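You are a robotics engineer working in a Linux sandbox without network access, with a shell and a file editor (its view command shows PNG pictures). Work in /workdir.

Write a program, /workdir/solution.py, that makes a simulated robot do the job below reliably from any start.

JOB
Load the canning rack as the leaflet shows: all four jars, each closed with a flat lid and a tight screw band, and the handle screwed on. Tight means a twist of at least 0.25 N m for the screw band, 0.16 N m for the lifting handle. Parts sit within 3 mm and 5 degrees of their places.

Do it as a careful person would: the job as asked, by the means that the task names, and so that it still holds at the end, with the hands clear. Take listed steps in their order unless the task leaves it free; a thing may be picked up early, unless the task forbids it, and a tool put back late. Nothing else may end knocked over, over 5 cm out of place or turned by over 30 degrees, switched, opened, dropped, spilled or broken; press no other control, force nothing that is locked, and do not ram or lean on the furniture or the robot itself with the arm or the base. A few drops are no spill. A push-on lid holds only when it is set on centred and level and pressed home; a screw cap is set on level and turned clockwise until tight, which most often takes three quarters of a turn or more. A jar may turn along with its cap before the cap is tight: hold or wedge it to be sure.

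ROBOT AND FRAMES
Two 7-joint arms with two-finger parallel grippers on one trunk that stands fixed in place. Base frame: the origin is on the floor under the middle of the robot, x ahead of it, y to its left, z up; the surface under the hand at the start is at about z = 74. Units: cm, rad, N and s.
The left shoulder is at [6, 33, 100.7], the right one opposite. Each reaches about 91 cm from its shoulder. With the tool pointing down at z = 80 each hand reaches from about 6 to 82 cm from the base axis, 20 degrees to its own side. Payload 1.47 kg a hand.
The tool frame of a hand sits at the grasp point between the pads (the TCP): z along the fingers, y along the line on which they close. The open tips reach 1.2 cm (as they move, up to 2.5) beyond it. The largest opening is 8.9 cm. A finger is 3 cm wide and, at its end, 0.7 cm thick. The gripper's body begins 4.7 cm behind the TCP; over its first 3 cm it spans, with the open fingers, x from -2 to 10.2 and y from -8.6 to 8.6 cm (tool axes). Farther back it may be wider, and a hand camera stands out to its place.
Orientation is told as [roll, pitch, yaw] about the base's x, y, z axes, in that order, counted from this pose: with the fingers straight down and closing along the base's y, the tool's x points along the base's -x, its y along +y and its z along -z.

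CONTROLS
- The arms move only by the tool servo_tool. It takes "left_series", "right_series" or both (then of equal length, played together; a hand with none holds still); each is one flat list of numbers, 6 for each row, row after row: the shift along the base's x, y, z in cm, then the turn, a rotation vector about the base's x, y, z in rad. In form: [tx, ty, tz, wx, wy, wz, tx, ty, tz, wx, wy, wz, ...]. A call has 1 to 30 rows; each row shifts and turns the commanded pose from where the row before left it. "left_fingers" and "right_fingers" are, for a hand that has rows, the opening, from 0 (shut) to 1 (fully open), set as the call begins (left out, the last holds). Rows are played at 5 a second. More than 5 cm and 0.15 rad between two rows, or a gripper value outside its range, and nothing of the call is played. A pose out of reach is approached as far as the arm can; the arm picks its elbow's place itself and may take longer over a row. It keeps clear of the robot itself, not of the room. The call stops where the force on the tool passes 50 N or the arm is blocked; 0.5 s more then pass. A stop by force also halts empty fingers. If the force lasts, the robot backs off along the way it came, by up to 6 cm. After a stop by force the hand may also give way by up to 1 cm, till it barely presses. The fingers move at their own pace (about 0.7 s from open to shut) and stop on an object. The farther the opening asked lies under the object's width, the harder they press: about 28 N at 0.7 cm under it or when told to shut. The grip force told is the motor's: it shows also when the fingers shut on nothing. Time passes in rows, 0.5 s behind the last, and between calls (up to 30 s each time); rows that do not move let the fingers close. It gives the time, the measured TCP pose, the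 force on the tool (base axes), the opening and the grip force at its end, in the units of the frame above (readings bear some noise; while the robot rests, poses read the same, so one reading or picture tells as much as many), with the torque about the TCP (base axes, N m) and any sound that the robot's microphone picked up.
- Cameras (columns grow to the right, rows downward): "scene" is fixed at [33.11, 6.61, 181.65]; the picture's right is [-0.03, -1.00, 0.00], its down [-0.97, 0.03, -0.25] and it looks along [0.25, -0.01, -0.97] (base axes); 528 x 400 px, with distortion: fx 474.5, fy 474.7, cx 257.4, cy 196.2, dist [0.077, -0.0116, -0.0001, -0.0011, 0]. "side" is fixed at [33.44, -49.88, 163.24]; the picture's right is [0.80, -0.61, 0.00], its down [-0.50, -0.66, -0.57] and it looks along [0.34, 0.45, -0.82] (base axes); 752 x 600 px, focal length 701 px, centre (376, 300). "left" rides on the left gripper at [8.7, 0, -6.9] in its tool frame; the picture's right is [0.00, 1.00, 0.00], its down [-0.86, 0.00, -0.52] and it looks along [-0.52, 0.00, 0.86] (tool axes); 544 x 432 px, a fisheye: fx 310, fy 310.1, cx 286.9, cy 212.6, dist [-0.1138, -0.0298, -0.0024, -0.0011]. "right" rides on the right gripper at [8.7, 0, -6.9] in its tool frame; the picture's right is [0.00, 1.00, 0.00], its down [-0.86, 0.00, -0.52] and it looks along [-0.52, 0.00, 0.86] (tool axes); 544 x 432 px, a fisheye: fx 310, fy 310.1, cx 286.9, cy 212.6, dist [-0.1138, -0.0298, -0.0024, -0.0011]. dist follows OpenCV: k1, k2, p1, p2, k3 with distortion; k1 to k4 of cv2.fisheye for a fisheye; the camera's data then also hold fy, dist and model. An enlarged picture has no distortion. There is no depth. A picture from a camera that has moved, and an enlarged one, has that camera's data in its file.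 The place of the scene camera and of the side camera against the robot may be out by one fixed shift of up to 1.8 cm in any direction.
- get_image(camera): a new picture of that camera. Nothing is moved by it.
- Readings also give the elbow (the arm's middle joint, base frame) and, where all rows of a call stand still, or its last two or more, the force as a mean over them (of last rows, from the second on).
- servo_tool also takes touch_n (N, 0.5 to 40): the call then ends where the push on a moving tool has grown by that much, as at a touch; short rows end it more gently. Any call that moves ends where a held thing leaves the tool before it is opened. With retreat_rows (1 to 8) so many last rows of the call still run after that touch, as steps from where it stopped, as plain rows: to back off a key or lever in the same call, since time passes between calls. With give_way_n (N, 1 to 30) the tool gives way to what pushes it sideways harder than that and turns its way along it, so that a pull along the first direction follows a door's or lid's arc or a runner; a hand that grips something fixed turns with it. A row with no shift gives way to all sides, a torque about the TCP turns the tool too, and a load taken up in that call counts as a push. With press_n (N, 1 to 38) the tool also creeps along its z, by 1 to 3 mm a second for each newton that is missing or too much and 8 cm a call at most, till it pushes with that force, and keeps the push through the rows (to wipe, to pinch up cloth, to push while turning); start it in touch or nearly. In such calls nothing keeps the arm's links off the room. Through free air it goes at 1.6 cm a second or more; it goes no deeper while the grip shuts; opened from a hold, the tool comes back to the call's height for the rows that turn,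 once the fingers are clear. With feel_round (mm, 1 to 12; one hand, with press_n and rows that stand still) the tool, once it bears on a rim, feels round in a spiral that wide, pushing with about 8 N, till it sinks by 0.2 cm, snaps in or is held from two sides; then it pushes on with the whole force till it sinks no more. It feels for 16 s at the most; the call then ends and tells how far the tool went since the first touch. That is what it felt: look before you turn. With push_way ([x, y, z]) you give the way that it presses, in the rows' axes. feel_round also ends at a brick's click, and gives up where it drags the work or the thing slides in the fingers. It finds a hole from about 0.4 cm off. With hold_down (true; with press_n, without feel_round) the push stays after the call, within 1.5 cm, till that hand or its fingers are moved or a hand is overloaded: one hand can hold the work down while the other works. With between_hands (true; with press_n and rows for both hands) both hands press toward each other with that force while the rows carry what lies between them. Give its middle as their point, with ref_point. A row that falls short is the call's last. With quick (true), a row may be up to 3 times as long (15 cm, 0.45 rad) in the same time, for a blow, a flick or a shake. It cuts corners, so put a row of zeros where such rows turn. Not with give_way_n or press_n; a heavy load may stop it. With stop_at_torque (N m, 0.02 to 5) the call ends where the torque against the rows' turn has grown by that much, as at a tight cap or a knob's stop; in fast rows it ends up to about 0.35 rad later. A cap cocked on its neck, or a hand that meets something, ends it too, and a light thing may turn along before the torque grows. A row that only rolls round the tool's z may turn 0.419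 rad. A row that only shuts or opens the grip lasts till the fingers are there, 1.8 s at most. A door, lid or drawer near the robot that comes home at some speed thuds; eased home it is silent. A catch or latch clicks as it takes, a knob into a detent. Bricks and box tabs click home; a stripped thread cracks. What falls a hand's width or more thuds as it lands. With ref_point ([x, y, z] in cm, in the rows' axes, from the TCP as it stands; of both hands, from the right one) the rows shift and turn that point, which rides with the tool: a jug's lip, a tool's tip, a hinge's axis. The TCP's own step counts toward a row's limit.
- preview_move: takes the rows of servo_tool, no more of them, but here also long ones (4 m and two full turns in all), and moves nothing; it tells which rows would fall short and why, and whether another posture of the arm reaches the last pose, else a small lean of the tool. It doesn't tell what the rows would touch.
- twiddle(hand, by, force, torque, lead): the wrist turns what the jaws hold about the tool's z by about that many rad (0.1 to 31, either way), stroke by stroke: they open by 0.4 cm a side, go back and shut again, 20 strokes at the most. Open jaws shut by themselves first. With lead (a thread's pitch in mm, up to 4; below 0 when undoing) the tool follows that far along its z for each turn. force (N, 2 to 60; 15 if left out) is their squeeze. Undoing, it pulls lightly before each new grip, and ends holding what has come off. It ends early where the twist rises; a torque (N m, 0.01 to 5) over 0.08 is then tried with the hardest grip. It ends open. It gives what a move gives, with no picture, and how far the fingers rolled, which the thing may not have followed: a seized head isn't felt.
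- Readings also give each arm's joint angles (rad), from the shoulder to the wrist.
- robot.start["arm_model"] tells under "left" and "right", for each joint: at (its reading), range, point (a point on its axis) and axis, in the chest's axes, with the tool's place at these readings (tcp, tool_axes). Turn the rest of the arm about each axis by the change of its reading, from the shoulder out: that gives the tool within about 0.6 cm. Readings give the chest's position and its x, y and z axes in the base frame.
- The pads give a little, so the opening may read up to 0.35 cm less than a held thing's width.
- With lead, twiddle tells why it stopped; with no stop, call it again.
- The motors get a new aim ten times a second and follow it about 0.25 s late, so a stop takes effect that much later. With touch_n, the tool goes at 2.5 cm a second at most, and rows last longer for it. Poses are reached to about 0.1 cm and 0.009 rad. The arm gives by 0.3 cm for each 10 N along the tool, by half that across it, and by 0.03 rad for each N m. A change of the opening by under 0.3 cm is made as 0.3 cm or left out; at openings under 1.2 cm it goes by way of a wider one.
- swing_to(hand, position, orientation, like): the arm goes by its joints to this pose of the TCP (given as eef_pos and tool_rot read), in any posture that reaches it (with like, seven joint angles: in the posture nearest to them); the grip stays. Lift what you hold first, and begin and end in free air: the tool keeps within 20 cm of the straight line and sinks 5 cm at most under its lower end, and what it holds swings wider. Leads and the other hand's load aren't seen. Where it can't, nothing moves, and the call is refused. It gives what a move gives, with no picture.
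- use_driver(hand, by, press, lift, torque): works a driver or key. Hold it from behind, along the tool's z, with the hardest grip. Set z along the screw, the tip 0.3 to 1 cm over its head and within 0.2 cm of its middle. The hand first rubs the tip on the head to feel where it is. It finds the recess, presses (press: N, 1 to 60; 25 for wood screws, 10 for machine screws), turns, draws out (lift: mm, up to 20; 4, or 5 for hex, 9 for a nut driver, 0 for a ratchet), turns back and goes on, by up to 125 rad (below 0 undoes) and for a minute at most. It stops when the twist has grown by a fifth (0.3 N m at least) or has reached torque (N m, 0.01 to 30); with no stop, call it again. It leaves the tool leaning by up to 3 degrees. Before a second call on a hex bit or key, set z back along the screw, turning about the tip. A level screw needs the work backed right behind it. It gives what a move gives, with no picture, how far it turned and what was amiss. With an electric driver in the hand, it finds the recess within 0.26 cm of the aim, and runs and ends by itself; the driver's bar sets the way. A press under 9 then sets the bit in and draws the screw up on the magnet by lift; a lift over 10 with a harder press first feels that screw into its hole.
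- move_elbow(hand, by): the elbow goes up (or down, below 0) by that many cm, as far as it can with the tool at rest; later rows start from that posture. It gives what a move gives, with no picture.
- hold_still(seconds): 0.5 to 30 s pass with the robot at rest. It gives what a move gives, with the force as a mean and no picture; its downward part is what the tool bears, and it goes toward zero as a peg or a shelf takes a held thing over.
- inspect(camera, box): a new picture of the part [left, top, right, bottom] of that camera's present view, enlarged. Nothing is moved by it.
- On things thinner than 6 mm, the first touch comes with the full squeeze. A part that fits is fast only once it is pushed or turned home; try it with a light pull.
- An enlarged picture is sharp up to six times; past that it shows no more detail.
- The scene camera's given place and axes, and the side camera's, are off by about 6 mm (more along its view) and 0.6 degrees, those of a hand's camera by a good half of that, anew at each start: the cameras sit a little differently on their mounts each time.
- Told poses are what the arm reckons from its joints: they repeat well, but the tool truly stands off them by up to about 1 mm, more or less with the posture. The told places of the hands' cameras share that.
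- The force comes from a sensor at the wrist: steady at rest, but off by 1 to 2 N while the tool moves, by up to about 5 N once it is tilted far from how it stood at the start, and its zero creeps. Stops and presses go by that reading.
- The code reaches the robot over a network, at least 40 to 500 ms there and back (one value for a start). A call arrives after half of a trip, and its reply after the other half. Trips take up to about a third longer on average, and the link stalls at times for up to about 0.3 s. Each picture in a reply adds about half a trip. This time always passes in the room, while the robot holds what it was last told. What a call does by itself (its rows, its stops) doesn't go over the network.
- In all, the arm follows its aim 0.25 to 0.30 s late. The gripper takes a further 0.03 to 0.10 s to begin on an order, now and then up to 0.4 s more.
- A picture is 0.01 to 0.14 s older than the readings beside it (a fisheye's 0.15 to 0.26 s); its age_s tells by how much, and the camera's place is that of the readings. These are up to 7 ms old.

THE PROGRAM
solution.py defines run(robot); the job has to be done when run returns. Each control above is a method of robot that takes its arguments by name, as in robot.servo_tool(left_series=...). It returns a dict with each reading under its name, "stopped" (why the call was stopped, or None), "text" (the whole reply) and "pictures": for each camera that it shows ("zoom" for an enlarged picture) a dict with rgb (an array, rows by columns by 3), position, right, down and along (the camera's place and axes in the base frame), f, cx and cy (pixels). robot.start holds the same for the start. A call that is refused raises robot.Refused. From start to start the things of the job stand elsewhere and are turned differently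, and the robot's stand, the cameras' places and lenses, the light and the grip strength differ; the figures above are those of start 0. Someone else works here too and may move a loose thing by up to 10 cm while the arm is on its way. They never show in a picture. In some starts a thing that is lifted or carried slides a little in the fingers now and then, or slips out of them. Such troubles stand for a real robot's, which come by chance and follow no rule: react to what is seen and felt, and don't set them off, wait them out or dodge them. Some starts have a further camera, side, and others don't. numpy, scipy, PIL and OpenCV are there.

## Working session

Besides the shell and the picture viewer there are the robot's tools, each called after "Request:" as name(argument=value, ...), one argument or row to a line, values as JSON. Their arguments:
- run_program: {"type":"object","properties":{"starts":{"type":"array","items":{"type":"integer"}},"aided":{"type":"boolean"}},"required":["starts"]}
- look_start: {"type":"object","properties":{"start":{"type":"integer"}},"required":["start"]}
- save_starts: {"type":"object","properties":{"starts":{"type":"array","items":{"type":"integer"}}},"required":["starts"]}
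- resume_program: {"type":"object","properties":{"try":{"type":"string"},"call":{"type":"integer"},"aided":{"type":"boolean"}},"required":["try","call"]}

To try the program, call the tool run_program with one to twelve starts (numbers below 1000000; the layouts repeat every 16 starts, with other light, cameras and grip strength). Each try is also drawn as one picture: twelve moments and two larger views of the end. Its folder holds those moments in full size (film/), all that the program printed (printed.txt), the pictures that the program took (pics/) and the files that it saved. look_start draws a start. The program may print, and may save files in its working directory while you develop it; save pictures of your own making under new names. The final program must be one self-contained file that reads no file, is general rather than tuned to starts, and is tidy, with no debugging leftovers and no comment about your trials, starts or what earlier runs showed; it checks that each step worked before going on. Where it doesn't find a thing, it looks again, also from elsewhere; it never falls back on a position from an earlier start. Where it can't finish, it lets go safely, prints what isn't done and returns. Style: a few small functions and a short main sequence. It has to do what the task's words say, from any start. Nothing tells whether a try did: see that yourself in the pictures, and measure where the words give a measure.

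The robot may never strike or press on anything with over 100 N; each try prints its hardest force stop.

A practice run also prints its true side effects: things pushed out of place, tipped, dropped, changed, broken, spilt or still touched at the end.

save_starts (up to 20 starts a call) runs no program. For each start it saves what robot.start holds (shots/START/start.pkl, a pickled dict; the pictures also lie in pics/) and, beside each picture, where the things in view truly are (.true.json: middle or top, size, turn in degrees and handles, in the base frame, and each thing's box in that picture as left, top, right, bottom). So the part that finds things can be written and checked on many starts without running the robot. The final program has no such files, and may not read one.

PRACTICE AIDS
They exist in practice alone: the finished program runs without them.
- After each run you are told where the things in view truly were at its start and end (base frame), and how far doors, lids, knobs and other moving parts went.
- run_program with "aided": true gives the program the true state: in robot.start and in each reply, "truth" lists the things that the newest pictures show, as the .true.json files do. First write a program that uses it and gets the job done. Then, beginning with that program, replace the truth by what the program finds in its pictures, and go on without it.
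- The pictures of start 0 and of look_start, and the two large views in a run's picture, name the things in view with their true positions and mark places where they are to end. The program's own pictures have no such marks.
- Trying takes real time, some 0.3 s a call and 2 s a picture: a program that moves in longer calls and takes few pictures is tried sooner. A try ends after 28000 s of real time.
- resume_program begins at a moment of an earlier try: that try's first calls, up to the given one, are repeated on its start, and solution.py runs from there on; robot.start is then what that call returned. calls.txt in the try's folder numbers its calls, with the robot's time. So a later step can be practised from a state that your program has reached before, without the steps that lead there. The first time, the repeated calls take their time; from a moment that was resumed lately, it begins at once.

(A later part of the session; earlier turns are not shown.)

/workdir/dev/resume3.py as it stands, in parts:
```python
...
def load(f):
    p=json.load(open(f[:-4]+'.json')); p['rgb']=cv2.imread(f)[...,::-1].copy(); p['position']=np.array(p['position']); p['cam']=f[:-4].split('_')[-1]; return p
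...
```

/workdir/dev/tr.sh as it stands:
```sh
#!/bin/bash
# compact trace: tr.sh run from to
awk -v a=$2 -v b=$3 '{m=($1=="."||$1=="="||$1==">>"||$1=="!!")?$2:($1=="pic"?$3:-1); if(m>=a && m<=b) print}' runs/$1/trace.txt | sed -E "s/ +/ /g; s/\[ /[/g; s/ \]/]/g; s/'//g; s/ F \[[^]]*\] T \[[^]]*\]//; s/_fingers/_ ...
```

Request:
run_program(
  starts=[0,2,5,6,8,9,10,12],
  aided=true,
)

```text
start 0: the program ran to its end; ended at 404 s after 221 calls; force stops 0; side effects: none; picture: runs/055_start0/film.png
truly, at the start (base frame, cm): canning rack middle [69.5, 8.1, 75.4], turned 105.0 degrees; canning jar middle [70.3, 33.3, 77.3], turned -16.0 degrees; flat lid middle [52.0, 17.0, 76.2], turned -90.0 degrees; canning jar middle [66.4, 25.3, 77.3], turned -177.0 degrees; flat lid middle [52.0, 9.0, 76.2], turned -90.0 degrees; canning jar middle [79.8, 46.5, 77.3], turned 151.0 degrees; flat lid middle [52.0, 1.0, 76.2], turned -90.0 degrees; canning jar middle [86.8, 34.0, 77.3], turned 166.0 degrees; flat lid middle [52.0, -7.0, 76.2], turned -90.0 degrees; screw band middle [61.1, -14.5, 74.7], turned -176.0 degrees; screw band middle [80.7, -21.1, 74.7], turned -177.0 degrees; screw band middle [42.1, -3.6, 74.7], turned 98.0 degrees; screw band middle [51.7, -17.6, 74.7], turned 9.0 degrees; lifting handle middle [63.0, -36.6, 75.7], turned 157.0 degrees; lid stand middle [52.0, 5.0, 75.0], turned -90.0 degrees
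truly, at the end (base frame, cm): canning rack middle [69.6, 8.0, 75.4], turned 103.0 degrees; canning jar middle [75.3, 4.5, 78.2], turned -40.0 degrees; flat lid middle [63.9, 11.4, 81.5], turned -93.0 degrees; canning jar middle [66.2, 2.3, 78.2], turned 133.0 degrees; flat lid middle [66.2, 2.3, 81.5], turned -77.0 degrees; canning jar middle [73.0, 13.6, 78.2], turned 104.0 degrees; flat lid middle [57.0, 4.6, 74.5], turned -133.0 degrees; canning jar middle [64.0, 11.4, 78.2], turned 145.0 degrees; flat lid middle [75.3, 4.5, 81.5], turned -73.0 degrees; screw band middle [61.1, -14.5, 74.7], turned -176.0 degrees; screw band middle [80.7, -21.1, 74.7], turned -177.0 degrees; screw band middle [42.1, -3.6, 74.7], turned 98.0 degrees; screw band middle [51.7, -17.6, 74.7], turned 9.0 degrees; lifting handle middle [63.0, -36.6, 75.7], turned 157.0 degrees
FAILED 219 Trouble('no flat lid was found')

start 2: the program ran to its end; ended at 585 s after 304 calls; force stops 0; side effects: none; picture: runs/055_start2/film.png
truly, at the start (base frame, cm): canning rack middle [70.7, 2.4, 75.4], turned 174.0 degrees; canning jar middle [88.1, 30.2, 77.3], turned 174.0 degrees; flat lid middle [51.3, 19.0, 76.2], turned -91.0 degrees; canning jar middle [62.2, 18.6, 77.3], turned -87.0 degrees; flat lid middle [51.1, 11.0, 76.2], turned -91.0 degrees; canning jar middle [78.3, 26.1, 77.3], turned -52.0 degrees; flat lid middle [50.9, 3.0, 76.2], turned -91.0 degrees; canning jar middle [55.8, 28.1, 77.3], turned -81.0 degrees; flat lid middle [50.7, -5.0, 76.2], turned -91.0 degrees; screw band middle [76.5, -22.7, 74.7], turned 87.0 degrees; screw band middle [66.0, -23.8, 74.7], turned 171.0 degrees; screw band middle [59.6, -13.8, 74.7], turned -177.0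 degrees; screw band middle [55.2, -40.7, 74.7], turned -48.0 degrees; lifting handle middle [45.3, -20.2, 75.7], turned -160.0 degrees; lid stand middle [51.0, 7.0, 75.0], turned -91.0 degrees
truly, at the end (base frame, cm): canning rack middle [70.7, 2.4, 75.4], turned 174.0 degrees; canning jar middle [66.6, 7.5, 78.2], turned 55.0 degrees; flat lid middle [76.0, 6.4, 81.5], turned -94.0 degrees; canning jar middle [74.8, -2.7, 78.2], turned -106.0 degrees; flat lid middle [65.7, -1.7, 81.5], turned -107.0 degrees; canning jar middle [75.9, 6.5, 78.2], turned -80.0 degrees; flat lid middle [37.3, 4.0, 74.2], turned 31.0 degrees; canning jar middle [65.6, -1.7, 78.2], turned 151.0 degrees; flat lid middle [74.7, -2.7, 81.5], turned -100.0 degrees; screw band middle [76.5, -22.7, 74.7], turned 87.0 degrees; screw band middle [66.0, -23.8, 74.7], turned 171.0 degrees; screw band middle [59.6, -13.8, 74.7], turned -177.0 degrees; screw band middle [55.2, -40.7, 74.7], turned -48.0 degrees; lifting handle middle [45.3, -20.2, 75.7], turned -160.0 degrees
FAILED 301 Trouble('a flat lid could not be put in its place')

start 5: the program ran to its end; ended at 292 s after 182 calls; force stops 0; side effects: none; picture: runs/055_start5/film.png
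truly, at the start (base frame, cm): canning rack middle [70.4, -6.7, 75.4], turned -2.0 degrees; canning jar middle [60.3, 16.3, 77.3], turned 67.0 degrees; flat lid middle [49.9, 6.7, 76.2], turned -90.0 degrees; canning jar middle [65.0, 29.3, 77.3], turned 100.0 degrees; flat lid middle [50.0, -1.3, 76.2], turned -90.0 degrees; canning jar middle [39.3, -5.8, 77.3], turned 139.0 degrees; flat lid middle [50.0, -9.3, 76.2], turned -90.0 degrees; canning jar middle [75.1, 17.2, 77.3], turned -9.0 degrees; flat lid middle [50.0, -17.3, 76.2], turned -90.0 degrees; screw band middle [55.8, -36.1, 74.7], turned 65.0 degrees; screw band middle [66.3, -31.4, 74.7], turned -62.0 degrees; screw band middle [79.4, -28.9, 74.7], turned 76.0 degrees; screw band middle [55.2, -27.1, 74.7], turned 150.0 degrees; lifting handle middle [80.4, -44.7, 75.7], turned 102.0 degrees; lid stand middle [50.0, -5.3, 75.0], turned -90.0 degrees
truly, at the end (base frame, cm): canning rack middle [70.4, -6.7, 75.4], turned -1.0 degrees; canning jar middle [75.2, -2.0, 78.2], turned 49.0 degrees; flat lid middle [75.2, -2.0, 81.5], turned -106.0 degrees; canning jar middle [65.9, -1.8, 78.2], turned -146.0 degrees; flat lid middle [65.7, -11.1, 81.5], turned -103.0 degrees; canning jar middle [65.6, -11.2, 78.2], turned 120.0 degrees; flat lid middle [65.8, -1.8, 81.5], turned -97.0 degrees; canning jar middle [75.1, -11.4, 78.2], turned -29.0 degrees; flat lid middle [75.0, -11.4, 81.5], turned -90.0 degrees; screw band middle [55.8, -36.1, 74.7], turned 65.0 degrees; screw band middle [66.3, -31.4, 74.7], turned -62.0 degrees; screw band middle [79.4, -28.9, 74.7], turned 76.0 degrees; screw band middle [55.2, -27.1, 74.7], turned 150.0 degrees; lifting handle middle [80.4, -44.7, 75.7],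 turned 102.0 degrees
DONE 179

start 6: the program ran to its end; ended at 409 s after 235 calls; force stops 0; side effects: none; picture: runs/055_start6/film.png
truly, at the start (base frame, cm): canning rack middle [68.7, 4.6, 75.4], turned 12.0 degrees; canning jar middle [44.0, 3.6, 77.3], turned 152.0 degrees; flat lid middle [52.0, 12.0, 76.2], turned -90.0 degrees; canning jar middle [69.6, 28.2, 77.3], turned -75.0 degrees; flat lid middle [52.0, 4.0, 76.2], turned -90.0 degrees; canning jar middle [84.3, 28.5, 77.3], turned 62.0 degrees; flat lid middle [52.0, -4.0, 76.2], turned -90.0 degrees; canning jar middle [59.9, 25.1, 77.3], turned -123.0 degrees; flat lid middle [52.0, -12.0, 76.2], turned -90.0 degrees; screw band middle [69.9, -23.5, 74.7], turned 162.0 degrees; screw band middle [61.6, -39.7, 74.7], turned -120.0 degrees; screw band middle [68.8, -12.1, 74.7], turned -89.0 degrees; screw band middle [85.3, -34.2, 74.7], turned 178.0 degrees; lifting handle middle [79.8, -41.6, 75.7], turned -9.0 degrees; lid stand middle [52.0, 0.0, 75.0], turned -90.0 degrees
truly, at the end (base frame, cm): canning rack middle [68.9, 4.7, 75.4], turned 11.0 degrees; canning jar middle [65.2, -0.9, 78.2], turned 136.0 degrees; flat lid middle [72.6, 10.3, 81.5], turned -85.0 degrees; canning jar middle [74.4, 1.1, 78.2], turned -96.0 degrees; flat lid middle [63.5, 8.5, 81.5], turned -112.0 degrees; canning jar middle [63.4, 8.5, 78.2], turned -37.0 degrees; flat lid middle [74.4, 1.1, 81.5], turned -75.0 degrees; canning jar middle [72.6, 10.3, 78.2], turned -134.0 degrees; flat lid middle [65.2, -0.9, 81.5], turned -87.0 degrees; screw band middle [69.9, -23.5, 74.7], turned 162.0 degrees; screw band middle [61.6, -39.7, 74.7], turned -120.0 degrees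; screw band middle [68.8, -12.1, 74.7], turned -89.0 degrees; screw band middle [85.3, -34.2, 74.7], turned 178.0 degrees; lifting handle middle [79.8, -41.6, 75.7], turned -9.0 degrees
DONE 232

start 8: the program ran to its end; ended at 444 s after 218 calls; force stops 0; side effects: none; picture: runs/055_start8/film.png
truly, at the start (base frame, cm): canning rack middle [69.6, -6.1, 75.4], turned -82.0 degrees; canning jar middle [65.8, 10.8, 77.3], turned 148.0 degrees; flat lid middle [52.5, -2.7, 76.2], turned -92.0 degrees; canning jar middle [56.1, 23.0, 77.3], turned -11.0 degrees; flat lid middle [52.2, -10.7, 76.2], turned -92.0 degrees; canning jar middle [86.2, 20.6, 77.3], turned -97.0 degrees; flat lid middle [51.9, -18.7, 76.2], turned -92.0 degrees; canning jar middle [76.0, 18.3, 77.3], turned -29.0 degrees; flat lid middle [51.6, -26.7, 76.2], turned -92.0 degrees; screw band middle [76.4, -23.5, 74.7], turned 144.0 degrees; screw band middle [87.1, -41.2, 74.7], turned 59.0 degrees; screw band middle [42.6, -8.0, 74.7], turned 75.0 degrees; screw band middle [59.0, -35.3, 74.7], turned 86.0 degrees; lifting handle middle [67.7, -27.8, 75.7], turned -104.0 degrees; lid stand middle [52.0, -14.7, 75.0], turned -92.0 degrees
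truly, at the end (base frame, cm): canning rack middle [69.6, -6.1, 75.4], turned -82.0 degrees; canning jar middle [65.7, -11.4, 78.2], turned 132.0 degrees; flat lid middle [65.7, -11.4, 81.5], turned -104.0 degrees; canning jar middle [64.4, -2.2, 78.2], turned -90.0 degrees; flat lid middle [73.6, -0.9, 81.5], turned -98.0 degrees; canning jar middle [73.6, -0.9, 78.2], turned -16.0 degrees; flat lid middle [75.0, -10.2, 81.5], turned -127.0 degrees; canning jar middle [75.0, -10.2, 78.2], turned -49.0 degrees; flat lid middle [64.5, -2.2, 81.5], turned -73.0 degrees; screw band middle [76.4, -23.5, 74.7], turned 144.0 degrees; screw band middle [87.1, -41.2, 74.7], turned 59.0 degrees; screw band middle [42.6, -8.0, 74.7], turned 75.0 degrees; screw band middle [59.0, -35.3, 74.7], turned 86.0 degrees; lifting handle middle [67.7, -27.8, 75.7], turned -104.0 degrees
DONE 215

start 9: the program ran to its end; ended at 494 s after 248 calls; force stops 0; side effects: none; picture: runs/055_start9/film.png
truly, at the start (base frame, cm): canning rack middle [69.5, -3.9, 75.4], turned -173.0 degrees; canning jar middle [71.9, 32.4, 77.3], turned 129.0 degrees; flat lid middle [52.9, 10.0, 76.2], turned -90.0 degrees; canning jar middle [82.8, 23.0, 77.3], turned 154.0 degrees; flat lid middle [52.9, 2.0, 76.2], turned -90.0 degrees; canning jar middle [71.6, 20.7, 77.3], turned 118.0 degrees; flat lid middle [52.8, -6.0, 76.2], turned -90.0 degrees; canning jar middle [56.5, 26.9, 77.3], turned 93.0 degrees; flat lid middle [52.8, -14.0, 76.2], turned -90.0 degrees; screw band middle [38.2, -12.6, 74.7], turned -7.0 degrees; screw band middle [61.5, -48.0, 74.7], turned -166.0 degrees; screw band middle [89.3, -34.7, 74.7], turned -29.0 degrees; screw band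 middle [69.1, -36.2, 74.7], turned -32.0 degrees; lifting handle middle [78.6, -25.0, 75.7], turned -15.0 degrees; lid stand middle [52.9, -2.0, 75.0], turned -90.0 degrees
truly, at the end (base frame, cm): canning rack middle [69.7, -4.0, 75.4], turned -172.0 degrees; canning jar middle [73.7, 1.3, 78.2], turned 104.0 degrees; flat lid middle [64.5, 0.0, 81.5], turned -92.0 degrees; canning jar middle [75.1, -7.9, 78.2], turned 132.0 degrees; flat lid middle [75.0, -7.9, 81.5], turned -103.0 degrees; canning jar middle [65.8, -9.3, 78.2], turned 90.0 degrees; flat lid middle [73.5, 1.3, 81.7], turned 36.0 degrees; canning jar middle [64.4, 0.0, 78.2], turned 72.0 degrees; flat lid middle [66.0, -9.3, 81.6], turned -90.0 degrees; screw band middle [38.2, -12.6, 74.7], turned -7.0 degrees; screw band middle [61.5, -48.0, 74.7], turned -166.0 degrees; screw band middle [89.3, -34.7, 74.7], turned -29.0 degrees; screw band middle [69.1, -36.2, 74.7], turned -32.0 degrees; lifting handle middle [78.6, -25.0, 75.7], turned -15.0 degrees
DONE 245

start 10: the program ran to its end; ended at 443 s after 225 calls; force stops 0; side effects: none; picture: runs/055_start10/film.png
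truly, at the start (base frame, cm): canning rack middle [69.5, 13.6, 75.4], turned 157.0 degrees; canning jar middle [42.9, 20.3, 77.3], turned 97.0 degrees; flat lid middle [51.6, 21.7, 76.2], turned -91.0 degrees; canning jar middle [74.3, 32.1, 77.3], turned 110.0 degrees; flat lid middle [51.4, 13.7, 76.2], turned -91.0 degrees; canning jar middle [60.4, 32.0, 77.3], turned 83.0 degrees; flat lid middle [51.3, 5.7, 76.2], turned -91.0 degrees; canning jar middle [82.9, 37.9, 77.3], turned 20.0 degrees; flat lid middle [51.1, -2.2, 76.2], turned -91.0 degrees; screw band middle [81.8, -32.5, 74.7], turned 28.0 degrees; screw band middle [52.9, -13.1, 74.7], turned -4.0 degrees; screw band middle [68.9, -37.2, 74.7], turned 100.0 degrees; screw band middle [56.8, -33.8, 74.7], turned -83.0 degrees; lifting handle middle [67.8, -17.9, 75.7], turned 59.0 degrees; lid stand middle [51.4, 9.7, 75.0], turned -91.0 degrees
truly, at the end (base frame, cm): canning rack middle [69.5, 13.6, 75.4], turned 157.0 degrees; canning jar middle [67.2, 19.7, 78.2], turned -9.0 degrees; flat lid middle [49.9, 16.2, 74.8], turned -69.0 degrees; canning jar middle [72.0, 7.5, 78.2], turned 110.0 degrees; flat lid middle [72.2, 7.4, 81.6], turned -78.0 degrees; canning jar middle [63.5, 11.1, 78.2], turned 63.0 degrees; flat lid middle [57.5, 7.0, 74.2], turned -48.0 degrees; canning jar middle [75.6, 16.0, 78.2], turned 2.0 degrees; flat lid middle [50.2, -4.9, 76.2], turned -96.0 degrees; screw band middle [81.8, -32.5, 74.7], turned 28.0 degrees; screw band middle [52.9, -13.1, 74.7], turned -4.0 degrees; screw band middle [68.9, -37.2, 74.7], turned 100.0 degrees; screw band middle [56.8, -33.8, 74.7], turned -83.0 degrees; lifting handle middle [67.8, -17.9, 75.7], turned 59.0 degrees
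FAILED 222 Trouble('a flat lid could not be put in its place')

start 12: the program ran to its end; ended at 356 s after 215 calls; force stops 0; side effects: none; picture: runs/055_start12/film.png
truly, at the start (base frame, cm): canning rack middle [70.5, -3.9, 75.4], turned -66.0 degrees; canning jar middle [46.6, 21.2, 77.3], turned 105.0 degrees; flat lid middle [52.0, 12.0, 76.2], turned -90.0 degrees; canning jar middle [61.0, 38.2, 77.3], turned -53.0 degrees; flat lid middle [52.0, 4.0, 76.2], turned -90.0 degrees; canning jar middle [74.1, 41.6, 77.3], turned 11.0 degrees; flat lid middle [52.0, -4.0, 76.2], turned -90.0 degrees; canning jar middle [59.6, 17.4, 77.3], turned -103.0 degrees; flat lid middle [52.0, -12.0, 76.2], turned -90.0 degrees; screw band middle [43.8, -1.4, 74.7], turned -79.0 degrees; screw band middle [81.5, -28.9, 74.7], turned -8.0 degrees; screw band middle [81.3, -38.7, 74.7], turned 54.0 degrees; screw band middle [56.4, -44.3, 74.7], turned 167.0 degrees; lifting handle middle [63.4, -30.3, 75.7], turned -116.0 degrees; lid stand middle [52.0, 0.0, 75.0], turned -90.0 degrees
truly, at the end (base frame, cm): canning rack middle [70.5, -3.9, 75.4], turned -66.0 degrees; canning jar middle [76.8, -6.2, 78.2], turned 73.0 degrees; flat lid middle [64.4, -1.6, 81.5], turned -107.0 degrees; canning jar middle [64.5, -1.5, 78.2], turned -88.0 degrees; flat lid middle [76.7, -6.2, 81.5], turned -104.0 degrees; canning jar middle [73.0, 2.2, 78.2], turned -20.0 degrees; flat lid middle [68.2, -10.0, 81.5], turned -103.0 degrees; canning jar middle [68.2, -10.0, 78.2], turned -126.0 degrees; flat lid middle [73.0, 2.2, 81.5], turned -82.0 degrees; screw band middle [43.8, -1.4, 74.7], turned -79.0 degrees; screw band middle [81.5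, -28.9, 74.7], turned -8.0 degrees; screw band middle [81.3, -38.7, 74.7], turned 54.0 degrees; screw band middle [56.4, -44.3, 74.7], turned 167.0 degrees; lifting handle middle [63.4, -30.3, 75.7], turned -116.0 degrees
DONE 212
```

```bash
cd /workdir && for s in 0 2 5 6 8 9 10 12; do echo "== $s"; grep -E '^>>|slide|FAILED|Trouble' runs/055_start$s/trace.txt | grep -v install | sed -E 's/ +/ /g' | cut -c1-220; done
```

```text
== 0
>> 68 DROP canning jar 3 [79.51 43.69 83.23] []
>> 73 stand JAR 
>> 99 DROP flat lid 4 [54.18 1.95 85.38] [([56.1, 4.5, 74.5], 11)]
>> 172 DROP flat lid 5 [58.35 6.21 85.78] [([57.0, 4.6, 74.5], 12)]
FAILED Traceback (most recent call last):
 raise Trouble(f"no {part.name} was found")
<run_path>.Trouble: no flat lid was found
== 2
>> 49 stand JAR 
>> 87 DROP canning jar 3 [87.75 30. 86.27] [([88.4, 34.6, 76.8], 90)]
>> 92 stand JAR 
>> 97 lift JAR [88.25 34.19 77.2 ] 1.400
>> 109 lift JAR [62.25 33.69 77.2 ] 1.600
>> 144 DROP flat lid 3 [50.6 2.77 85.32] [([46.3, 4.0, 74.5], 10)]
 = 206 slide left [46.01 3.39 74. ] [-1. 0.04 0. ] -0.626 -> [42.02 3.55 74. ] 
 = 224 slide left [45.54 2.44 74. ] [-1. 0.04 0. ] -0.648 -> [41.55 2.61 74. ] 
 = 242 slide left [45.13 2.1 74. ] [-0.99 0.14 0. ] -0.663 -> [41.17 2.67 74. ] 
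>> 259 DROP flat lid 4 [44.9 1.58 85.84] [([40.1, 3.0, 74.2], 180)]
 = 301 slide left [40.43 3.01 74. ] [-0.97 0.24 0. ] -0.722 -> [36.55 3.97 74. ] 
FAILED Traceback (most recent call last):
 raise Trouble(f"a {part.name} could not be put in its place")
<run_path>.Trouble: a flat lid could not be put in its place
== 5
>> 71 DROP canning jar 4 [65.07 23.72 83.2 ] []
>> 76 stand JAR 
>> 104 DROP flat lid 5 [ 55.64 -10.42 85.33] [([55.2, -9.7, 74.2], 0)]
>> 157 DROP flat lid 6 [59. -6.27 85.87] [([57.9, -6.2, 74.2], 0)]
== 6
>> 31 DROP canning jar 3 [70.06 25.72 83.29] []
>> 36 stand JAR 
>> 91 DROP canning jar 6 [80.19 24.48 88.69] [([81.0, 29.1, 76.8], 90)]
>> 96 stand JAR 
>> 101 lift JAR [80.99 28.87 77.2 ] 1.400
>> 113 lift JAR [62.92 31.94 77.2 ] 1.500
>> 146 DROP flat lid 3 [52.02 4.01 85.35] []
>> 203 DROP flat lid 4 [54.02 6.09 85.38] [([56.6, 7.7, 74.4], 6)]
== 8
>> 59 stand JAR 
>> 85 DROP canning jar 6 [80.67 11.05 83.22] [([78.5, 6.0, 76.8], 90)]
>> 90 stand JAR 
>> 95 lift JAR [78.67 6.19 77.2 ] 4.300
>> 107 lift JAR [60.05 20.3 77.2 ] 4.500
>> 142 DROP flat lid 5 [ 57.51 -12.55 85.35] [([57.5, -12.6, 74.2], 0)]
>> 195 DROP flat lid 3 [ 57.49 -12.63 83.59] [([57.4, -12.7, 74.2], 0)]
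== 9
>> 32 DROP canning jar 6 [69.42 10.01 83.11] []
>> 37 stand JAR 
>> 88 DROP canning jar 5 [72.43 24.12 83.25] []
>> 93 stand JAR 
>> 121 DROP flat lid 6 [ 60.1 -11.21 85.45] [([59.2, -12.4, 74.2], 180)]
 = 181 slide left [ 59.29 -12.29 74. ] [ 0.28 -0.96 0. ] -0.705 -> [ 60.42 -16.13 74. ] 
 = 196 slide left [ 59.98 -16.25 74. ] [ 0.38 -0.93 0. ] -0.738 -> [ 61.49 -19.96 74. ] 
 = 214 slide right [ 61.61 -19.34 74. ] [ 0.38 -0.93 0. ] 0.241 -> [ 63.12 -23.04 74. ] 
>> 223 DROP flat lid 4 [ 63.18 -22.77 85.82] [([63.0, -22.9, 74.2], 180), ([66.0, -9.3, 81.6], 3)]
== 10
>> 31 DROP canning jar 4 [73.89 26.74 83.17] []
>> 36 stand JAR 
>> 86 DROP canning jar 4 [48.36 20.05 83.3 ] [([44.6, 24.8, 76.8], 90)]
>> 91 stand JAR 
>> 96 lift JAR [45.01 24.81 77.2 ] 3.300
>> 129 DROP flat lid 6 [59.09 7.57 85.36] [([50.3, 19.0, 75.6], 159), ([57.5, 7.0, 74.2], 180)]
 = 164 slide left [50.15 16.93 76. ] [-1. 0.04 0. ] -0.300 -> [46.15 17.1 74. ] 
 = 182 slide left [49.34 15.83 76. ] [-1. 0.04 0. ] -0.382 -> [45.35 16. 74. ] 
 = 202 slide left [49.66 15.62 76. ] [-1. 0.04 0. ] -0.379 -> [45.66 15.79 74. ] 
 = 220 slide left [49.7 16.03 76. ] [-1. 0.04 0. ] -0.374 -> [45.7 16.2 74. ] 
FAILED Traceback (most recent call last):
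 raise Trouble(f"a {part.name} could not be put in its place")
<run_path>.Trouble: a flat lid could not be put in its place
== 12
>> 31 DROP canning jar 4 [61.4 11.77 83.2 ] []
>> 36 stand JAR 
>> 90 DROP canning jar 5 [73.84 33.23 83.33] []
>> 95 stand JAR 
>> 123 DROP flat lid 6 [ 59.98 -12.1 85.4 ] [([62.5, -15.6, 74.2], 0)]
>> 176 DROP flat lid 4 [ 62.51 -15.63 85.79] [([62.2, -15.5, 74.2], 0)]
```

```bash
cd /workdir && dev/tr.sh 055_start2 144 260 | grep -vE 'find_rack' | cut -c1-170 | head -120
```

```text
>> 144 DROP flat lid 3 [50.6 2.77 85.32] [([46.3, 4.0, 74.5], 10)]
 = 144 seat right LID 3 [-0.97 0. 2.06] 0.450 -> False 
 . 145 servo r [right_f] [52.24 1.99 88.25] [0. 0.45 -2.48] 8.88 0.1 q [0.17 0.27 0.47 2.17 -0.33 0.29 0.23] 
 . 146 servo r [right_f] [70.35 -4.98 87.48] [0. 0.45 -2.73] 6.01 0.1 q [0.13 0.64 0.33 1.63 -0.38 0.47 0.24] 
 = 147 find LID [74.8 -2.74 81.3] -> None 
 . 148 servo r [right_f] [70.38 -4.63 92.54] [0. 0.45 -2.73] 6.01 0.1 q [0.12 0.57 0.36 1.58 -0.33 0.59 0.21] 
 = 149 find LID [74.82 -2.74 81.3] -> None 
 = 149 place right LID 3 [-0.97 0. 2.06] 0.450 -> False 
 . 150 servo r [right_f] [46.03 -7.64 87.49] [-0.01 0.45 -2.58] 6.01 0.1 q [-0.01 -0.05 0.59 2.58 0.14 0.16 -0.11] 
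 = 151 find LID [50.08 -5.05 76.] -> [50.7 -5.23 76.] err [0.1 -0.03 -0.]
 . 152 servo r [] [50.65 -5.31 80.] [0. 0.45 -2.58] 6.01 0.0 q [0.29 0.33 0.17 2.38 -0.61 0. 0.48] 
 . 153 servo r [touch_n] [50.66 -5.26 78.26] [0. 0.45 -2.58] 6.01 0.1 q [0.39 0.37 0.06 2.36 -0.65 -0.05 0.53] 
 . 154 servo r [right_f] [50.66 -5.26 78.28] [0. 0.45 -2.58] 4.44 18.2 q [0.39 0.37 0.06 2.37 -0.65 -0.05 0.53] 
 = 154 grip right LID [50.7 -5.23 76.] 0.565 0.450 -> True 
 = 154 pick right LID [50.08 -5.05 76.] 0.450 -> [-0.94 -0. 2.08] 
 . 155 servo r [] [69.52 -5.12 85.14] [0. 0.45 -2.72] 4.44 18.0 q [0.1 0.66 0.36 1.68 -0.46 0.42 0.29] 
 = 156 find JAR [74.81 -2.75 74.9] -> [74.71 -2.79 74.9] err [-0.09 -0.09 0.]
 = 156 held_place LID [69.58 -5.1 82.86] -> [69.59 -5.21 82.86] err [-0.01 -0.11 -0.04]
 . 157 servo r [] [74.57 -2.71 85.12] [-0. 0.45 -2.73] 4.44 18.5 q [0.16 0.84 0.35 1.35 -0.43 0.56 0.25] 
 . 158 servo r [touch_n] [74.64 -2.76 84.08] [-0. 0.45 -2.73] 4.44 18.1 q [0.17 0.86 0.34 1.35 -0.43 0.55 0.25] stopped in row 8 (right hand): the force on the tool chang
 = 158 seat right LID 3 [-0.98 0.1 2.06] 0.450 -> True 
 . 159 servo r [right_f] [74.61 -2.7 87.15] [-0. 0.45 -2.73] 5.73 0.1 q [0.16 0.82 0.36 1.33 -0.41 0.6 0.23] 
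 . 160 servo r [right_f] [70.31 -4.68 87.52] [0. 0.45 -2.73] 6.03 0.1 q [0.11 0.65 0.36 1.62 -0.42 0.48 0.27] 
 = 161 find LID [74.83 -2.74 81.3] -> [74.69 -2.75 81.3] err [-0.01 -0.05 -0.]
 = 161 place right LID 3 [-0.98 0.1 2.06] 0.450 -> True 
 = 161 install LID 3 -> None 
>> 161 install LID 2
 . 162 servo r [right_f] [46.94 7.72 87.48] [0. 0.45 -2.35] 6.03 0.1 q [0.23 0.29 0.53 2.18 -0.43 0.28 0.31] 
 = 163 find LID [50.38 11.12 76.] -> [50.58 10.68 76.] err [-0.02 -0.12 -0.]
 . 164 servo r [] [50.62 10.58 79.97] [-0.01 0.45 -2.37] 6.03 0.1 q [0.42 0.57 0.32 1.99 -0.62 0.19 0.46] 
 . 165 servo r [touch_n] [50.53 10.62 78.24] [0. 0.46 -2.35] 6.03 0.0 q [0.47 0.61 0.26 1.98 -0.65 0.14 0.49] 
 . 166 servo r [right_f] [50.53 10.63 78.27] [0. 0.46 -2.35] 4.52 17.8 q [0.47 0.61 0.26 1.98 -0.65 0.14 0.49] 
 = 166 grip right LID [50.58 10.68 76.] 0.783 0.450 -> True 
 = 166 pick right LID [50.38 11.12 76.] 0.450 -> [-0.93 0. 2.07] 
 . 167 servo r [] [60.3 -4.53 85.14] [0.01 0.45 -2.66] 4.52 17.8 q [0.1 0.43 0.37 2.04 -0.47 0.27 0.35] 
 = 168 find JAR [65.59 -1.75 74.9] -> [65.6 -1.81 74.9] err [-0.1 -0.11 0.]
 = 168 held_place LID [60.36 -4.51 82.87] -> [60.4 -4.62 82.87] err [-0.1 -0.12 -0.03]
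 . 169 servo r [] [65.58 -1.8 85.14] [-0.01 0.45 -2.66] 4.52 17.6 q [0.14 0.59 0.36 1.78 -0.45 0.38 0.31] 
 . 170 servo r [touch_n] [65.56 -1.73 84.12] [-0.01 0.45 -2.66] 4.52 17.8 q [0.15 0.61 0.35 1.78 -0.46 0.36 0.32] stopped in row 7 (right hand): the force on the tool cha
 = 170 seat right LID 2 [-0.95 0.12 2.06] 0.450 -> True 
 . 171 servo r [right_f] [65.5 -1.78 87.14] [-0.01 0.45 -2.66] 5.75 0.1 q [0.13 0.56 0.39 1.77 -0.43 0.42 0.29] 
 . 172 servo r [right_f] [61.32 -3.96 87.58] [0. 0.46 -2.66] 6.08 0.1 q [0.08 0.41 0.4 1.99 -0.41 0.33 0.3] 
 = 173 find LID [65.58 -1.8 81.3] -> [65.65 -1.79 81.3] err [-0.05 -0.09 -0.]
 = 173 place right LID 2 [-0.95 0.12 2.06] 0.450 -> True 
 = 173 install LID 2 -> None 
>> 173 install LID 0
 . 174 servo r [] [56.01 -6.73 98.92] [0. 0.45 -2.66] 6.08 0.0 q [-0.09 0.03 0.58 2.12 -0.03 0.54 0.02] 
 . 175 swing r [] [41.94 -48.02 105.96] [-0.01 0.45 2.84] 6.08 0.0 q [-0.42 -0.65 -0. 2.51 0.07 0.84 -0.15] 
 . 176 servo l [left_f] [46.58 20.51 87.44] [-0.01 0.45 2.84] 5.96 0.1 q [0.03 -0.21 0.31 2.74 0.24 0.15 -0.17] 
 = 177 find LID [51.16 19.17 76.] -> [50.51 18.65 76.] err [-0.09 -0.15 -0.]
 . 178 servo l [] [50.48 18.72 79.98] [0. 0.45 2.85] 5.96 0.0 q [0.25 0.19 -0.04 2.59 -0.53 -0.09 0.45] 
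 . 179 servo l [touch_n] [50.44 18.63 78.3] [0. 0.45 2.84] 5.96 0.0 q [0.43 0.25 -0.22 2.59 -0.53 -0.17 0.47] 
 . 180 servo l [left_f] [50.41 18.64 78.27] [0. 0.45 2.84] 4.48 17.8 q [0.43 0.25 -0.22 2.59 -0.53 -0.17 0.47] 
 = 180 grip left LID [50.51 18.65 76.] -0.297 0.450 -> True 
 = 180 pick left LID [51.16 19.17 76.] 0.450 -> [-0.91 -0. 2.08] 
 . 181 servo l [] [70.37 8.63 85.19] [-0. 0.45 2.78] 4.48 17.9 q [0.03 0.64 0.38 1.7 -0.48 0.41 0.32] 
 = 182 find JAR [75.77 6.39 74.9] -> [75.8 6.37 74.9] err [-0.1 -0.13 0.]
 = 182 held_place LID [70.46 8.6 82.92] -> [70.44 8.57 82.92] err [0.04 -0.03 0.02]
 . 183 servo l [] [75.68 6.49 85.13] [-0. 0.45 2.78] 4.48 17.8 q [0.09 0.83 0.37 1.37 -0.46 0.56 0.26] 
 . 184 servo l [touch_n] [75.71 6.51 84.04] [-0. 0.45 2.78] 4.48 17.8 q [0.1 0.85 0.36 1.37 -0.46 0.54 0.27] stopped in row 8 (left hand): the force on the tool changed 
 = 184 seat left LID 0 [-0.91 0.04 2.08] 0.450 -> True 
 . 185 servo l [left_f] [75.73 6.52 87.04] [-0. 0.45 2.78] 5.75 0.0 q [0.09 0.81 0.38 1.36 -0.44 0.6 0.25] 
 . 186 servo l [left_f] [71.2 8.12 87.48] [0.01 0.45 2.78] 6.03 0.0 q [0.03 0.64 0.39 1.64 -0.43 0.48 0.28] 
 = 187 find LID [75.78 6.36 81.3] -> [75.86 6.28 81.3] err [-0.14 -0.12 -0.]
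 = 187 place left LID 0 [-0.91 0.04 2.08] 0.450 -> True 
 = 187 install LID 0 -> None 
>> 187 install LID 1
 . 188 servo l [] [65.59 10.2 99.07] [0.01 0.45 2.78] 6.03 0.1 q [-0.11 0.29 0.52 1.81 -0.24 0.63 0.16] 
 . 189 swing l [] [42.06 47.91 105.98] [-0. 0.45 -2.84] 6.03 0.1 q [-0.37 -0.65 -0.04 2.51 0.03 0.84 -0.12] 
 = 190 search LID -> [[45.15 3.87 76.]] 
 . 191 servo l [left_f] [41.22 6.88 87.46] [0. 0.45 2.5] 6.03 0.0 q [0.28 -0.16 0.41 2.69 0.28 0.15 -0.21] 
 = 192 find LID [45.15 3.87 76.] -> [46.26 3.9 74.] err [-0.04 -0.1 -0.3]
 . 193 servo l [] [46.13 3.98 78.04] [-0. 0.45 2.5] 6.03 0.1 q [0.59 0.31 -0.06 2.49 -0.49 -0.13 0.4] 
 . 194 servo l [touch_n] [46.33 3.99 77.05] [0. 0.45 2.5] 6.16 2.6 q [0.6 0.35 -0.08 2.48 -0.48 -0.15 0.39] 
 . 195 servo l [left_f] [46.49 3.82 77.29] [-0.01 0.46 2.5] 4.07 1.5 q [0.64 0.35 -0.11 2.48 -0.48 -0.16 0.39] 
 . 196 servo l [left_f] [46.19 3.89 79.77] [-0. 0.45 2.5] 5.75 0.1 q [0.48 0.26 0.06 2.5 -0.48 -0.07 0.38] 
 = 196 grip left LID [46.26 3.9 74.] -0.640 0.450 -> False 
 = 196 pick left LID [45.15 3.87 76.] 0.450 -> None 
 . 197 servo l [left_f] [42.4 6.72 87.53] [0.01 0.45 2.52] 6.03 0.1 q [0.15 -0.14 0.53 2.66 0.31 0.16 -0.23] 
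 = 198 find LID [46.26 3.9 74.] -> [46.01 3.39 74.] err [-0.09 -0.11 -0.3]
 . 199 servo l [] [45.91 3.46 77.96] [0. 0.45 2.52] 6.03 0.1 q [0.61 0.33 -0.1 2.46 -0.73 -0.12 0.64] 
 . 200 servo l [touch_n] [46.09 3.44 77.08] [-0.01 0.45 2.52] 6.12 1.7 q [0.69 0.36 -0.18 2.45 -0.73 -0.15 0.65] 
 . 201 servo l [left_f] [46.2 3.27 77.37] [-0.01 0.45 2.52] 4.05 1.1 q [0.69 0.35 -0.18 2.44 -0.72 -0.14 0.65] 
 . 202 servo l [left_f] [46.01 3.41 79.8] [0. 0.45 2.52] 5.75 0.0 q [0.44 0.27 0.08 2.47 -0.69 -0.05 0.58] 
 = 202 grip left LID [46.01 3.39 74.] -0.626 0.450 -> False 
 . 203 servo l [left_f] [45.98 3.41 82.81] [-0. 0.45 2.52] 0.0 18.6 q [0.2 0.18 0.35 2.48 -0.52 0.05 0.43] 
 . 204 servo l [touch_n] [45.93 3.37 77.6] [-0. 0.45 2.52] 0.0 18.9 q [0.61 0.34 -0.1 2.44 -0.78 -0.11 0.68] stopped in row 28 (left hand): the force on the tool changed
 . 205 servo l [press_n, give_way_n] [42.1 3.57 76.84] [-0. 0.45 2.52] 0.0 18.5 q [1. 0.33 -0.45 2.56 -0.71 -0.23 0.72] 
 . 206 servo l [left_f] [41.99 3.63 79.62] [-0. 0.45 2.52] 1.27 0.0 q [0.83 0.2 -0.28 2.58 -0.74 -0.11 0.7] 
 = 206 slide left [46.01 3.39 74.] [-1. 0.04 0.] -0.626 -> [42.02 3.55 74.] 
 = 206 pick left LID [46.26 3.9 74.] 0.450 -> None 
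 . 207 servo l [left_f] [38.23 6.57 87.5] [0. 0.45 2.46] 5.96 0.1 q [0.59 -0.23 0.12 2.77 0.12 0.14 -0.08] 
 = 208 find LID [42.02 3.55 74.] -> [45.9 2.88 74.] err [0.1 -0.22 -0.3]
 = 208 pick left LID [42.02 3.55 74.] 0.450 -> None 
 . 209 servo l [left_f] [42.07 5.77 87.55] [0. 0.45 2.49] 5.96 0.1 q [0.54 -0.11 0.12 2.66 0.08 0.15 -0.07] 
 = 210 find LID [45.9 2.88 74.] -> [45.76 2.93 74.] err [-0.04 -0.17 -0.3]
 . 211 servo l [] [45.7 3.04 77.97] [-0.01 0.45 2.49] 5.96 0.1 q [0.66 0.31 -0.06 2.5 -0.27 -0.12 0.24] 
 . 212 servo l [touch_n] [45.79 2.97 77.09] [-0.01 0.45 2.5] 6.03 1.9 q [0.69 0.35 -0.09 2.49 -0.26 -0.16 0.24] 
 . 213 servo l [left_f] [46. 2.87 77.33] [-0. 0.46 2.49] 4.05 1.0 q [0.67 0.35 -0.08 2.49 -0.27 -0.16 0.23] 
 . 214 servo l [left_f] [45.66 2.95 79.71] [0. 0.45 2.5] 5.75 0.1 q [0.57 0.26 0.02 2.51 -0.28 -0.08 0.23] 
 = 214 grip left LID [45.76 2.93 74.] -0.647 0.450 -> False 
 = 214 pick left LID [45.9 2.88 74.] 0.450 -> None 
 . 215 servo l [left_f] [41.98 5.88 87.61] [0. 0.45 2.5] 6.03 0.1 q [0.35 -0.12 0.33 2.66 0.17 0.15 -0.13] 
 = 216 find LID [45.76 2.93 74.] -> [45.54 2.44 74.] err [-0.06 -0.16 -0.4]
 . 217 servo l [] [45.43 2.49 77.91] [-0. 0.45 2.49] 6.03 0.0 q [0.66 0.32 -0.09 2.48 -0.5 -0.12 0.44] 
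 . 218 servo l [touch_n] [45.57 2.45 77.1] [0. 0.46 2.5] 6.12 1.5 q [0.7 0.36 -0.13 2.47 -0.49 -0.16 0.44] 
 . 219 servo l [left_f] [45.71 2.31 77.36] [-0. 0.46 2.5] 4.07 0.9 q [0.69 0.35 -0.13 2.47 -0.49 -0.14 0.44] 
 . 220 servo l [left_f] [45.48 2.47 79.79] [0. 0.45 2.49] 5.73 0.0 q [0.54 0.26 0.03 2.48 -0.49 -0.06 0.41] 
 = 220 grip left LID [45.54 2.44 74.] -0.648 0.450 -> False 
 . 221 servo l [left_f] [45.56 2.45 82.75] [0. 0.45 2.5] 0.0 13.1 q [0.36 0.17 0.24 2.49 -0.38 0.04 0.31] 
 . 222 servo l [touch_n] [45.61 2.41 77.61] [0. 0.45 2.5] 0.0 12.8 q [0.65 0.34 -0.08 2.47 -0.5 -0.13 0.44] stopped in row 28 (left hand): the force on the tool changed
 . 223 servo l [press_n, give_way_n] [41.64 2.67 76.83] [0. 0.45 2.5] 0.0 12.9 q [0.93 0.31 -0.31 2.59 -0.43 -0.21 0.46] 
 . 224 servo l [left_f] [41.59 2.66 79.72] [0. 0.45 2.5] 1.27 0.1 q [0.85 0.2 -0.22 2.6 -0.45 -0.11 0.45] 
 = 224 slide left [45.54 2.44 74.] [-1. 0.04 0.] -0.648 -> [41.55 2.61 74.] 
 = 224 pick left LID [45.76 2.93 74.] 0.450 -> None 
 . 225 servo l [left_f] [37.85 5.74 87.45] [-0. 0.46 2.44] 5.96 0.1 q [0.7 -0.22 0.01 2.77 -0.03 0.14 0.03] 
 = 226 find LID [41.55 2.61 74.] -> [45.45 2.23 74.] err [0.05 -0.17 -0.3]
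 = 226 pick left LID [41.55 2.61 74.] 0.450 -> None 
 . 227 servo l [left_f] [41.7 5.23 87.51] [0. 0.44 2.48] 5.96 0.0 q [0.7 -0.11 -0.04 2.65 0.01 0.16 -0.01] 
 = 228 find LID [45.45 2.23 74.] -> [45.31 2.28 74.] err [-0.09 -0.12 -0.3]
```

```bash
cd /workdir && dev/tr.sh 055_start0 168 222 | cut -c1-170 | head -80; cat dev/picrow.py
```

```text
 . 168 servo l [left_f] [56.74 4.13 77.38] [0.01 0.46 2.65] 4.08 2.1 q [0.31 0.53 0.13 2.15 -0.63 0.02 0.53] 
 = 168 grip left LID [56.65 4.25 74.] -0.500 0.450 -> True 
 = 168 pick left LID [57.24 5.03 76.] 0.450 -> [-1.62 -0. 2.97] 
 . 169 servo l [] [58.35 6.21 85.78] [0.01 0.45 2.69] 4.0 0.0 q [0.06 0.35 0.39 2.15 -0.42 0.24 0.33] 
 . 170 servo l [left_f] [59.48 7.26 85.88] [0. 0.45 2.71] 8.88 0.0 q [0.02 0.36 0.41 2.12 -0.46 0.26 0.36] 
 . 171 hold_ r [seconds] [42. -47.98 106.01] [0. 0.45 2.84] 8.88 0.1 q [-0.39 -0.65 -0.02 2.51 0.04 0.84 -0.13] 
>> 172 DROP flat lid 5 [58.35 6.21 85.78] [([57.0, 4.6, 74.5], 12)]
 = 172 seat left LID 0 [-1.62 -0. 2.97] 0.450 -> False 
 . 173 servo l [left_f] [59.55 7.29 88.87] [0. 0.45 2.71] 8.88 0.1 q [-0.04 0.3 0.48 2.11 -0.37 0.33 0.28] 
 . 174 servo l [left_f] [68.35 14.85 87.47] [0. 0.45 2.86] 5.95 0.1 q [-0.07 0.48 0.37 1.88 -0.38 0.38 0.27] 
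 = 175 find_rack -> True err [0.01 -0.18] 0.6
 = 175 find LID [73.06 13.48 81.3] -> None 
 . 176 servo l [left_f] [68.45 14.79 92.44] [0. 0.45 2.86] 5.95 0.0 q [-0.1 0.41 0.42 1.84 -0.32 0.49 0.21] 
 = 177 find_rack -> True err [-0.01 -0.19] 0.6
 = 177 find LID [73.05 13.47 81.3] -> None 
 = 177 place left LID 0 [-1.62 -0. 2.97] 0.450 -> False 
 . 178 servo l [left_f] [52.13 44.09 104.58] [-0.01 0.55 3.14] 8.88 0.0 q [-0.43 -0.38 0.14 2.39 0.35 0.61 -0.52] 
 . 180 swing l [] [41.97 48.01 105.96] [-0. 0.45 -2.84] 8.88 0.1 q [-0.44 -0.65 0.02 2.51 0.09 0.84 -0.17] 
 . 181 servo r [right_f] [52.26 -44. 104.51] [0. 0.55 -3.14] 8.88 0.0 q [-0.17 -0.37 -0.09 2.39 0.19 0.59 -0.41] 
 . 183 servo r [right_f] [38.09 -9.97 104.5] [-0. 0.55 -3.14] 8.88 0.0 q [-0.04 -0.8 0.69 2.53 0.24 0.81 0.48] 
 . 185 swing r [] [42.09 -47.86 106.05] [0. 0.45 2.85] 8.88 0.1 q [-0.39 -0.65 -0.02 2.51 0.04 0.84 -0.13] 
 = 186 search LID -> [[56.29 4.4 76.]] 
 . 187 servo l [left_f] [52.12 6.67 87.47] [0. 0.45 2.63] 5.95 0.0 q [0. 0.14 0.49 2.37 -0.24 0.21 0.19] 
 = 188 find LID [56.29 4.4 76.] -> None 
 = 188 pick left LID [56.29 4.4 76.] 0.450 -> None 
 . 189 servo l [] [46.86 9.62 99.07] [0. 0.45 2.62] 5.95 0.1 q [-0.02 -0.34 0.53 2.43 0.32 0.57 -0.23] 
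 . 190 swing l [] [42.05 47.91 105.96] [0. 0.45 -2.85] 5.95 0.1 q [-0.45 -0.65 0.02 2.51 0.1 0.84 -0.17] 
 = 191 search LID -> [[57.91 -36.01 76.] [56.49 3.14 76.]] 
 . 192 servo l [left_f] [52.36 5.71 87.5] [-0. 0.45 2.61] 5.95 0.0 q [-0.01 0.16 0.51 2.34 -0.3 0.22 0.23] 
 = 193 find LID [56.49 3.14 76.] -> None 
 = 193 pick left LID [56.49 3.14 76.] 0.450 -> None 
 . 194 servo l [] [47.09 8.7 99.12] [0. 0.45 2.61] 5.95 0.1 q [-0.01 -0.31 0.53 2.41 0.29 0.57 -0.2] 
 . 195 swing l [] [41.97 48.14 105.98] [0. 0.45 -2.84] 5.95 0.1 q [-0.45 -0.65 0.03 2.51 0.1 0.84 -0.18] 
 . 196 servo r [right_f] [53.03 -35.91 87.48] [-0. 0.45 3.08] 6.0 0.0 q [-0.22 -0.05 0.17 2.59 0.04 0.14 -0.04] 
 = 197 find LID [57.91 -36.01 76.] -> None 
 = 197 pick right LID [57.91 -36.01 76.] 0.450 -> None 
 . 198 servo r [right_f] [58.17 -20.04 104.47] [0. 0.55 -3.14] 8.88 0.0 q [-0.14 -0.17 0.41 2.19 -0.14 0.58 0.36] 
 = 199 search LID -> [[57.31 3.62 76.]] 
 . 200 swing r [] [41.91 -48.1 106.01] [0. 0.45 2.84] 8.88 0.0 q [-0.39 -0.65 -0.03 2.51 0.05 0.84 -0.14] 
 . 201 servo l [left_f] [53.16 5.87 87.55] [0. 0.45 2.62] 5.95 0.2 q [-0.02 0.18 0.51 2.32 -0.3 0.22 0.23] 
 = 202 find LID [57.31 3.62 76.] -> None 
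 = 202 pick left LID [57.31 3.62 76.] 0.450 -> None 
 . 203 servo l [left_f] [58.18 20.07 104.48] [-0.01 0.55 3.14] 8.88 0.1 q [-0.17 -0.17 0.44 2.19 -0.14 0.58 0.37] 
 = 204 search LID -> [[58.94 -32. 76.] [57.31 5.17 76.]] 
 . 205 servo l [left_f] [53.12 7.43 87.54] [0.01 0.45 2.65] 5.95 0.1 q [-0.01 0.15 0.49 2.35 -0.24 0.21 0.18] 
 = 206 find LID [57.31 5.17 76.] -> None 
 = 206 pick left LID [57.31 5.17 76.] 0.450 -> None 
 . 207 servo l [] [47.83 10.32 98.99] [0.01 0.45 2.64] 5.95 0.1 q [-0.02 -0.31 0.5 2.42 0.29 0.56 -0.22] 
 . 208 swing l [] [42.11 47.94 105.93] [-0. 0.45 -2.85] 5.95 0.1 q [-0.45 -0.65 0.03 2.5 0.1 0.84 -0.18] 
 . 209 servo r [right_f] [54.17 -31.99 87.52] [0. 0.45 -3.13] 6.0 0.0 q [-0.2 -0.02 0.22 2.56 0. 0.15 0.01] 
 = 210 find LID [58.94 -32. 76.] -> None 
 = 210 pick right LID [58.94 -32. 76.] 0.450 -> None 
 . 211 servo r [] [54.16 -32.02 99.07] [0. 0.46 -3.13] 6.0 0.0 q [-0.17 -0.26 0.19 2.41 0.09 0.53 -0.06] 
 . 212 swing r [] [42.11 -47.9 105.99] [-0. 0.45 2.84] 6.0 0.0 q [-0.39 -0.65 -0.02 2.5 0.04 0.84 -0.13] 
 . 213 servo l [left_f] [52.05 44.04 104.67] [0.01 0.55 -3.13] 8.88 0.0 q [-0.25 -0.38 -0.03 2.4 0.24 0.6 -0.43] 
 . 215 swing l [] [42.02 47.96 106.01] [-0. 0.45 -2.85] 8.88 0.0 q [-0.41 -0.65 -0.01 2.51 0.06 0.84 -0.15] 
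 . 216 servo r [right_f] [52.06 -44.14 104.58] [-0. 0.56 3.14] 8.88 0.0 q [-0.18 -0.38 -0.09 2.4 0.19 0.59 -0.4] 
 . 218 servo r [right_f] [38.15 -9.98 104.45] [0. 0.55 -3.14] 8.88 0.2 q [-0.04 -0.8 0.7 2.53 0.24 0.81 0.48] 
 . 220 swing r [] [42.08 -47.93 106.03] [-0. 0.45 2.84] 8.88 0.3 q [-0.39 -0.65 -0.02 2.51 0.05 0.84 -0.13] 
import sys,glob,cv2,numpy as np
T=[]
for spec in sys.argv[2:]:
    run,a,b=spec.split(':')
    fs=sorted(glob.glob(f'runs/{run}/pics/*.png'),key=lambda f:int(f.split('/')[-1].split('_')[0]))
    fs=[f for f in fs if not f.split('/')[-1].startswith('000')]
    for f in fs[int(a):int(b)]:
        im=cv2.resize(cv2.imread(f),(320,254),interpolation=cv2.INTER_AREA); cv2.putText(im,run[-3:]+' '+f.split('/')[-1][:-4],(5,18),0,.55,(0,255,255),2); T.append(im)
c=int(sys.argv[1]); T+=[0*T[0]]*(-len(T)%c)
cv2.imwrite('v/a.png',np.vstack([np.hstack(T[i:i+c]) for i in range(0,len(T),c)]))
```

```bash
cd /workdir && cat dev/show.py; python3 - <<'E'
import pickle,cv2,numpy as np
T=[]
for run,ns in (('055_start0',(163,188,193)),('055_start2',(192,208,262)),('055_start9',(168,170,183)),('055_start10',(150,166,204))):
    L=pickle.load(open(f'runs/{run}/log.pkl','rb'))
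    for n in ns:
        q=min([q for q in L if q['cam'] in('left','right')],key=lambda q:abs(q['n']-n))
        im=cv2.imdecode(q['rgb'],1)[...,::-1].copy()
        im=im[40:380,110:450]
        im=cv2.resize(im,(450,450),interpolation=cv2.INTER_CUBIC)
        cv2.putText(im,f"{run} {q['n']}",(5,18),0,.6,(0,255,255),2);T.append(im)
cv2.imwrite('v/a.png',np.vstack([np.hstack(T[i:i+3]) for i in range(0,12,3)]))
E
```

```text
import sys, pickle, cv2, numpy as np
run, cols, sc = sys.argv[1], int(sys.argv[2]), float(sys.argv[3]); idx=[int(a) for a in sys.argv[4:]]
L=pickle.load(open(f'runs/{run}/log.pkl','rb'))
W,H=int(544*sc),int(432*sc); ims=[]
for i in idx:
    im=cv2.imdecode(L[i]['rgb'],1)[...,::-1]; k=min(W/im.shape[1],H/im.shape[0]); im=cv2.resize(im,None,fx=k,fy=k,interpolation=cv2.INTER_AREA if k<1 else cv2.INTER_CUBIC)
    c=np.zeros((H,W,3),np.uint8); c[:im.shape[0],:im.shape[1]]=im[:H,:W]; cv2.putText(c,str(i),(3,14),0,.5,(0,255,255),1); ims.append(c)
while len(ims)%cols: ims.append(np.zeros_like(ims[0]))
cv2.imwrite('v/a.png',np.vstack([np.hstack(ims[i:i+cols]) for i in range(0,len(ims),cols)]))
```

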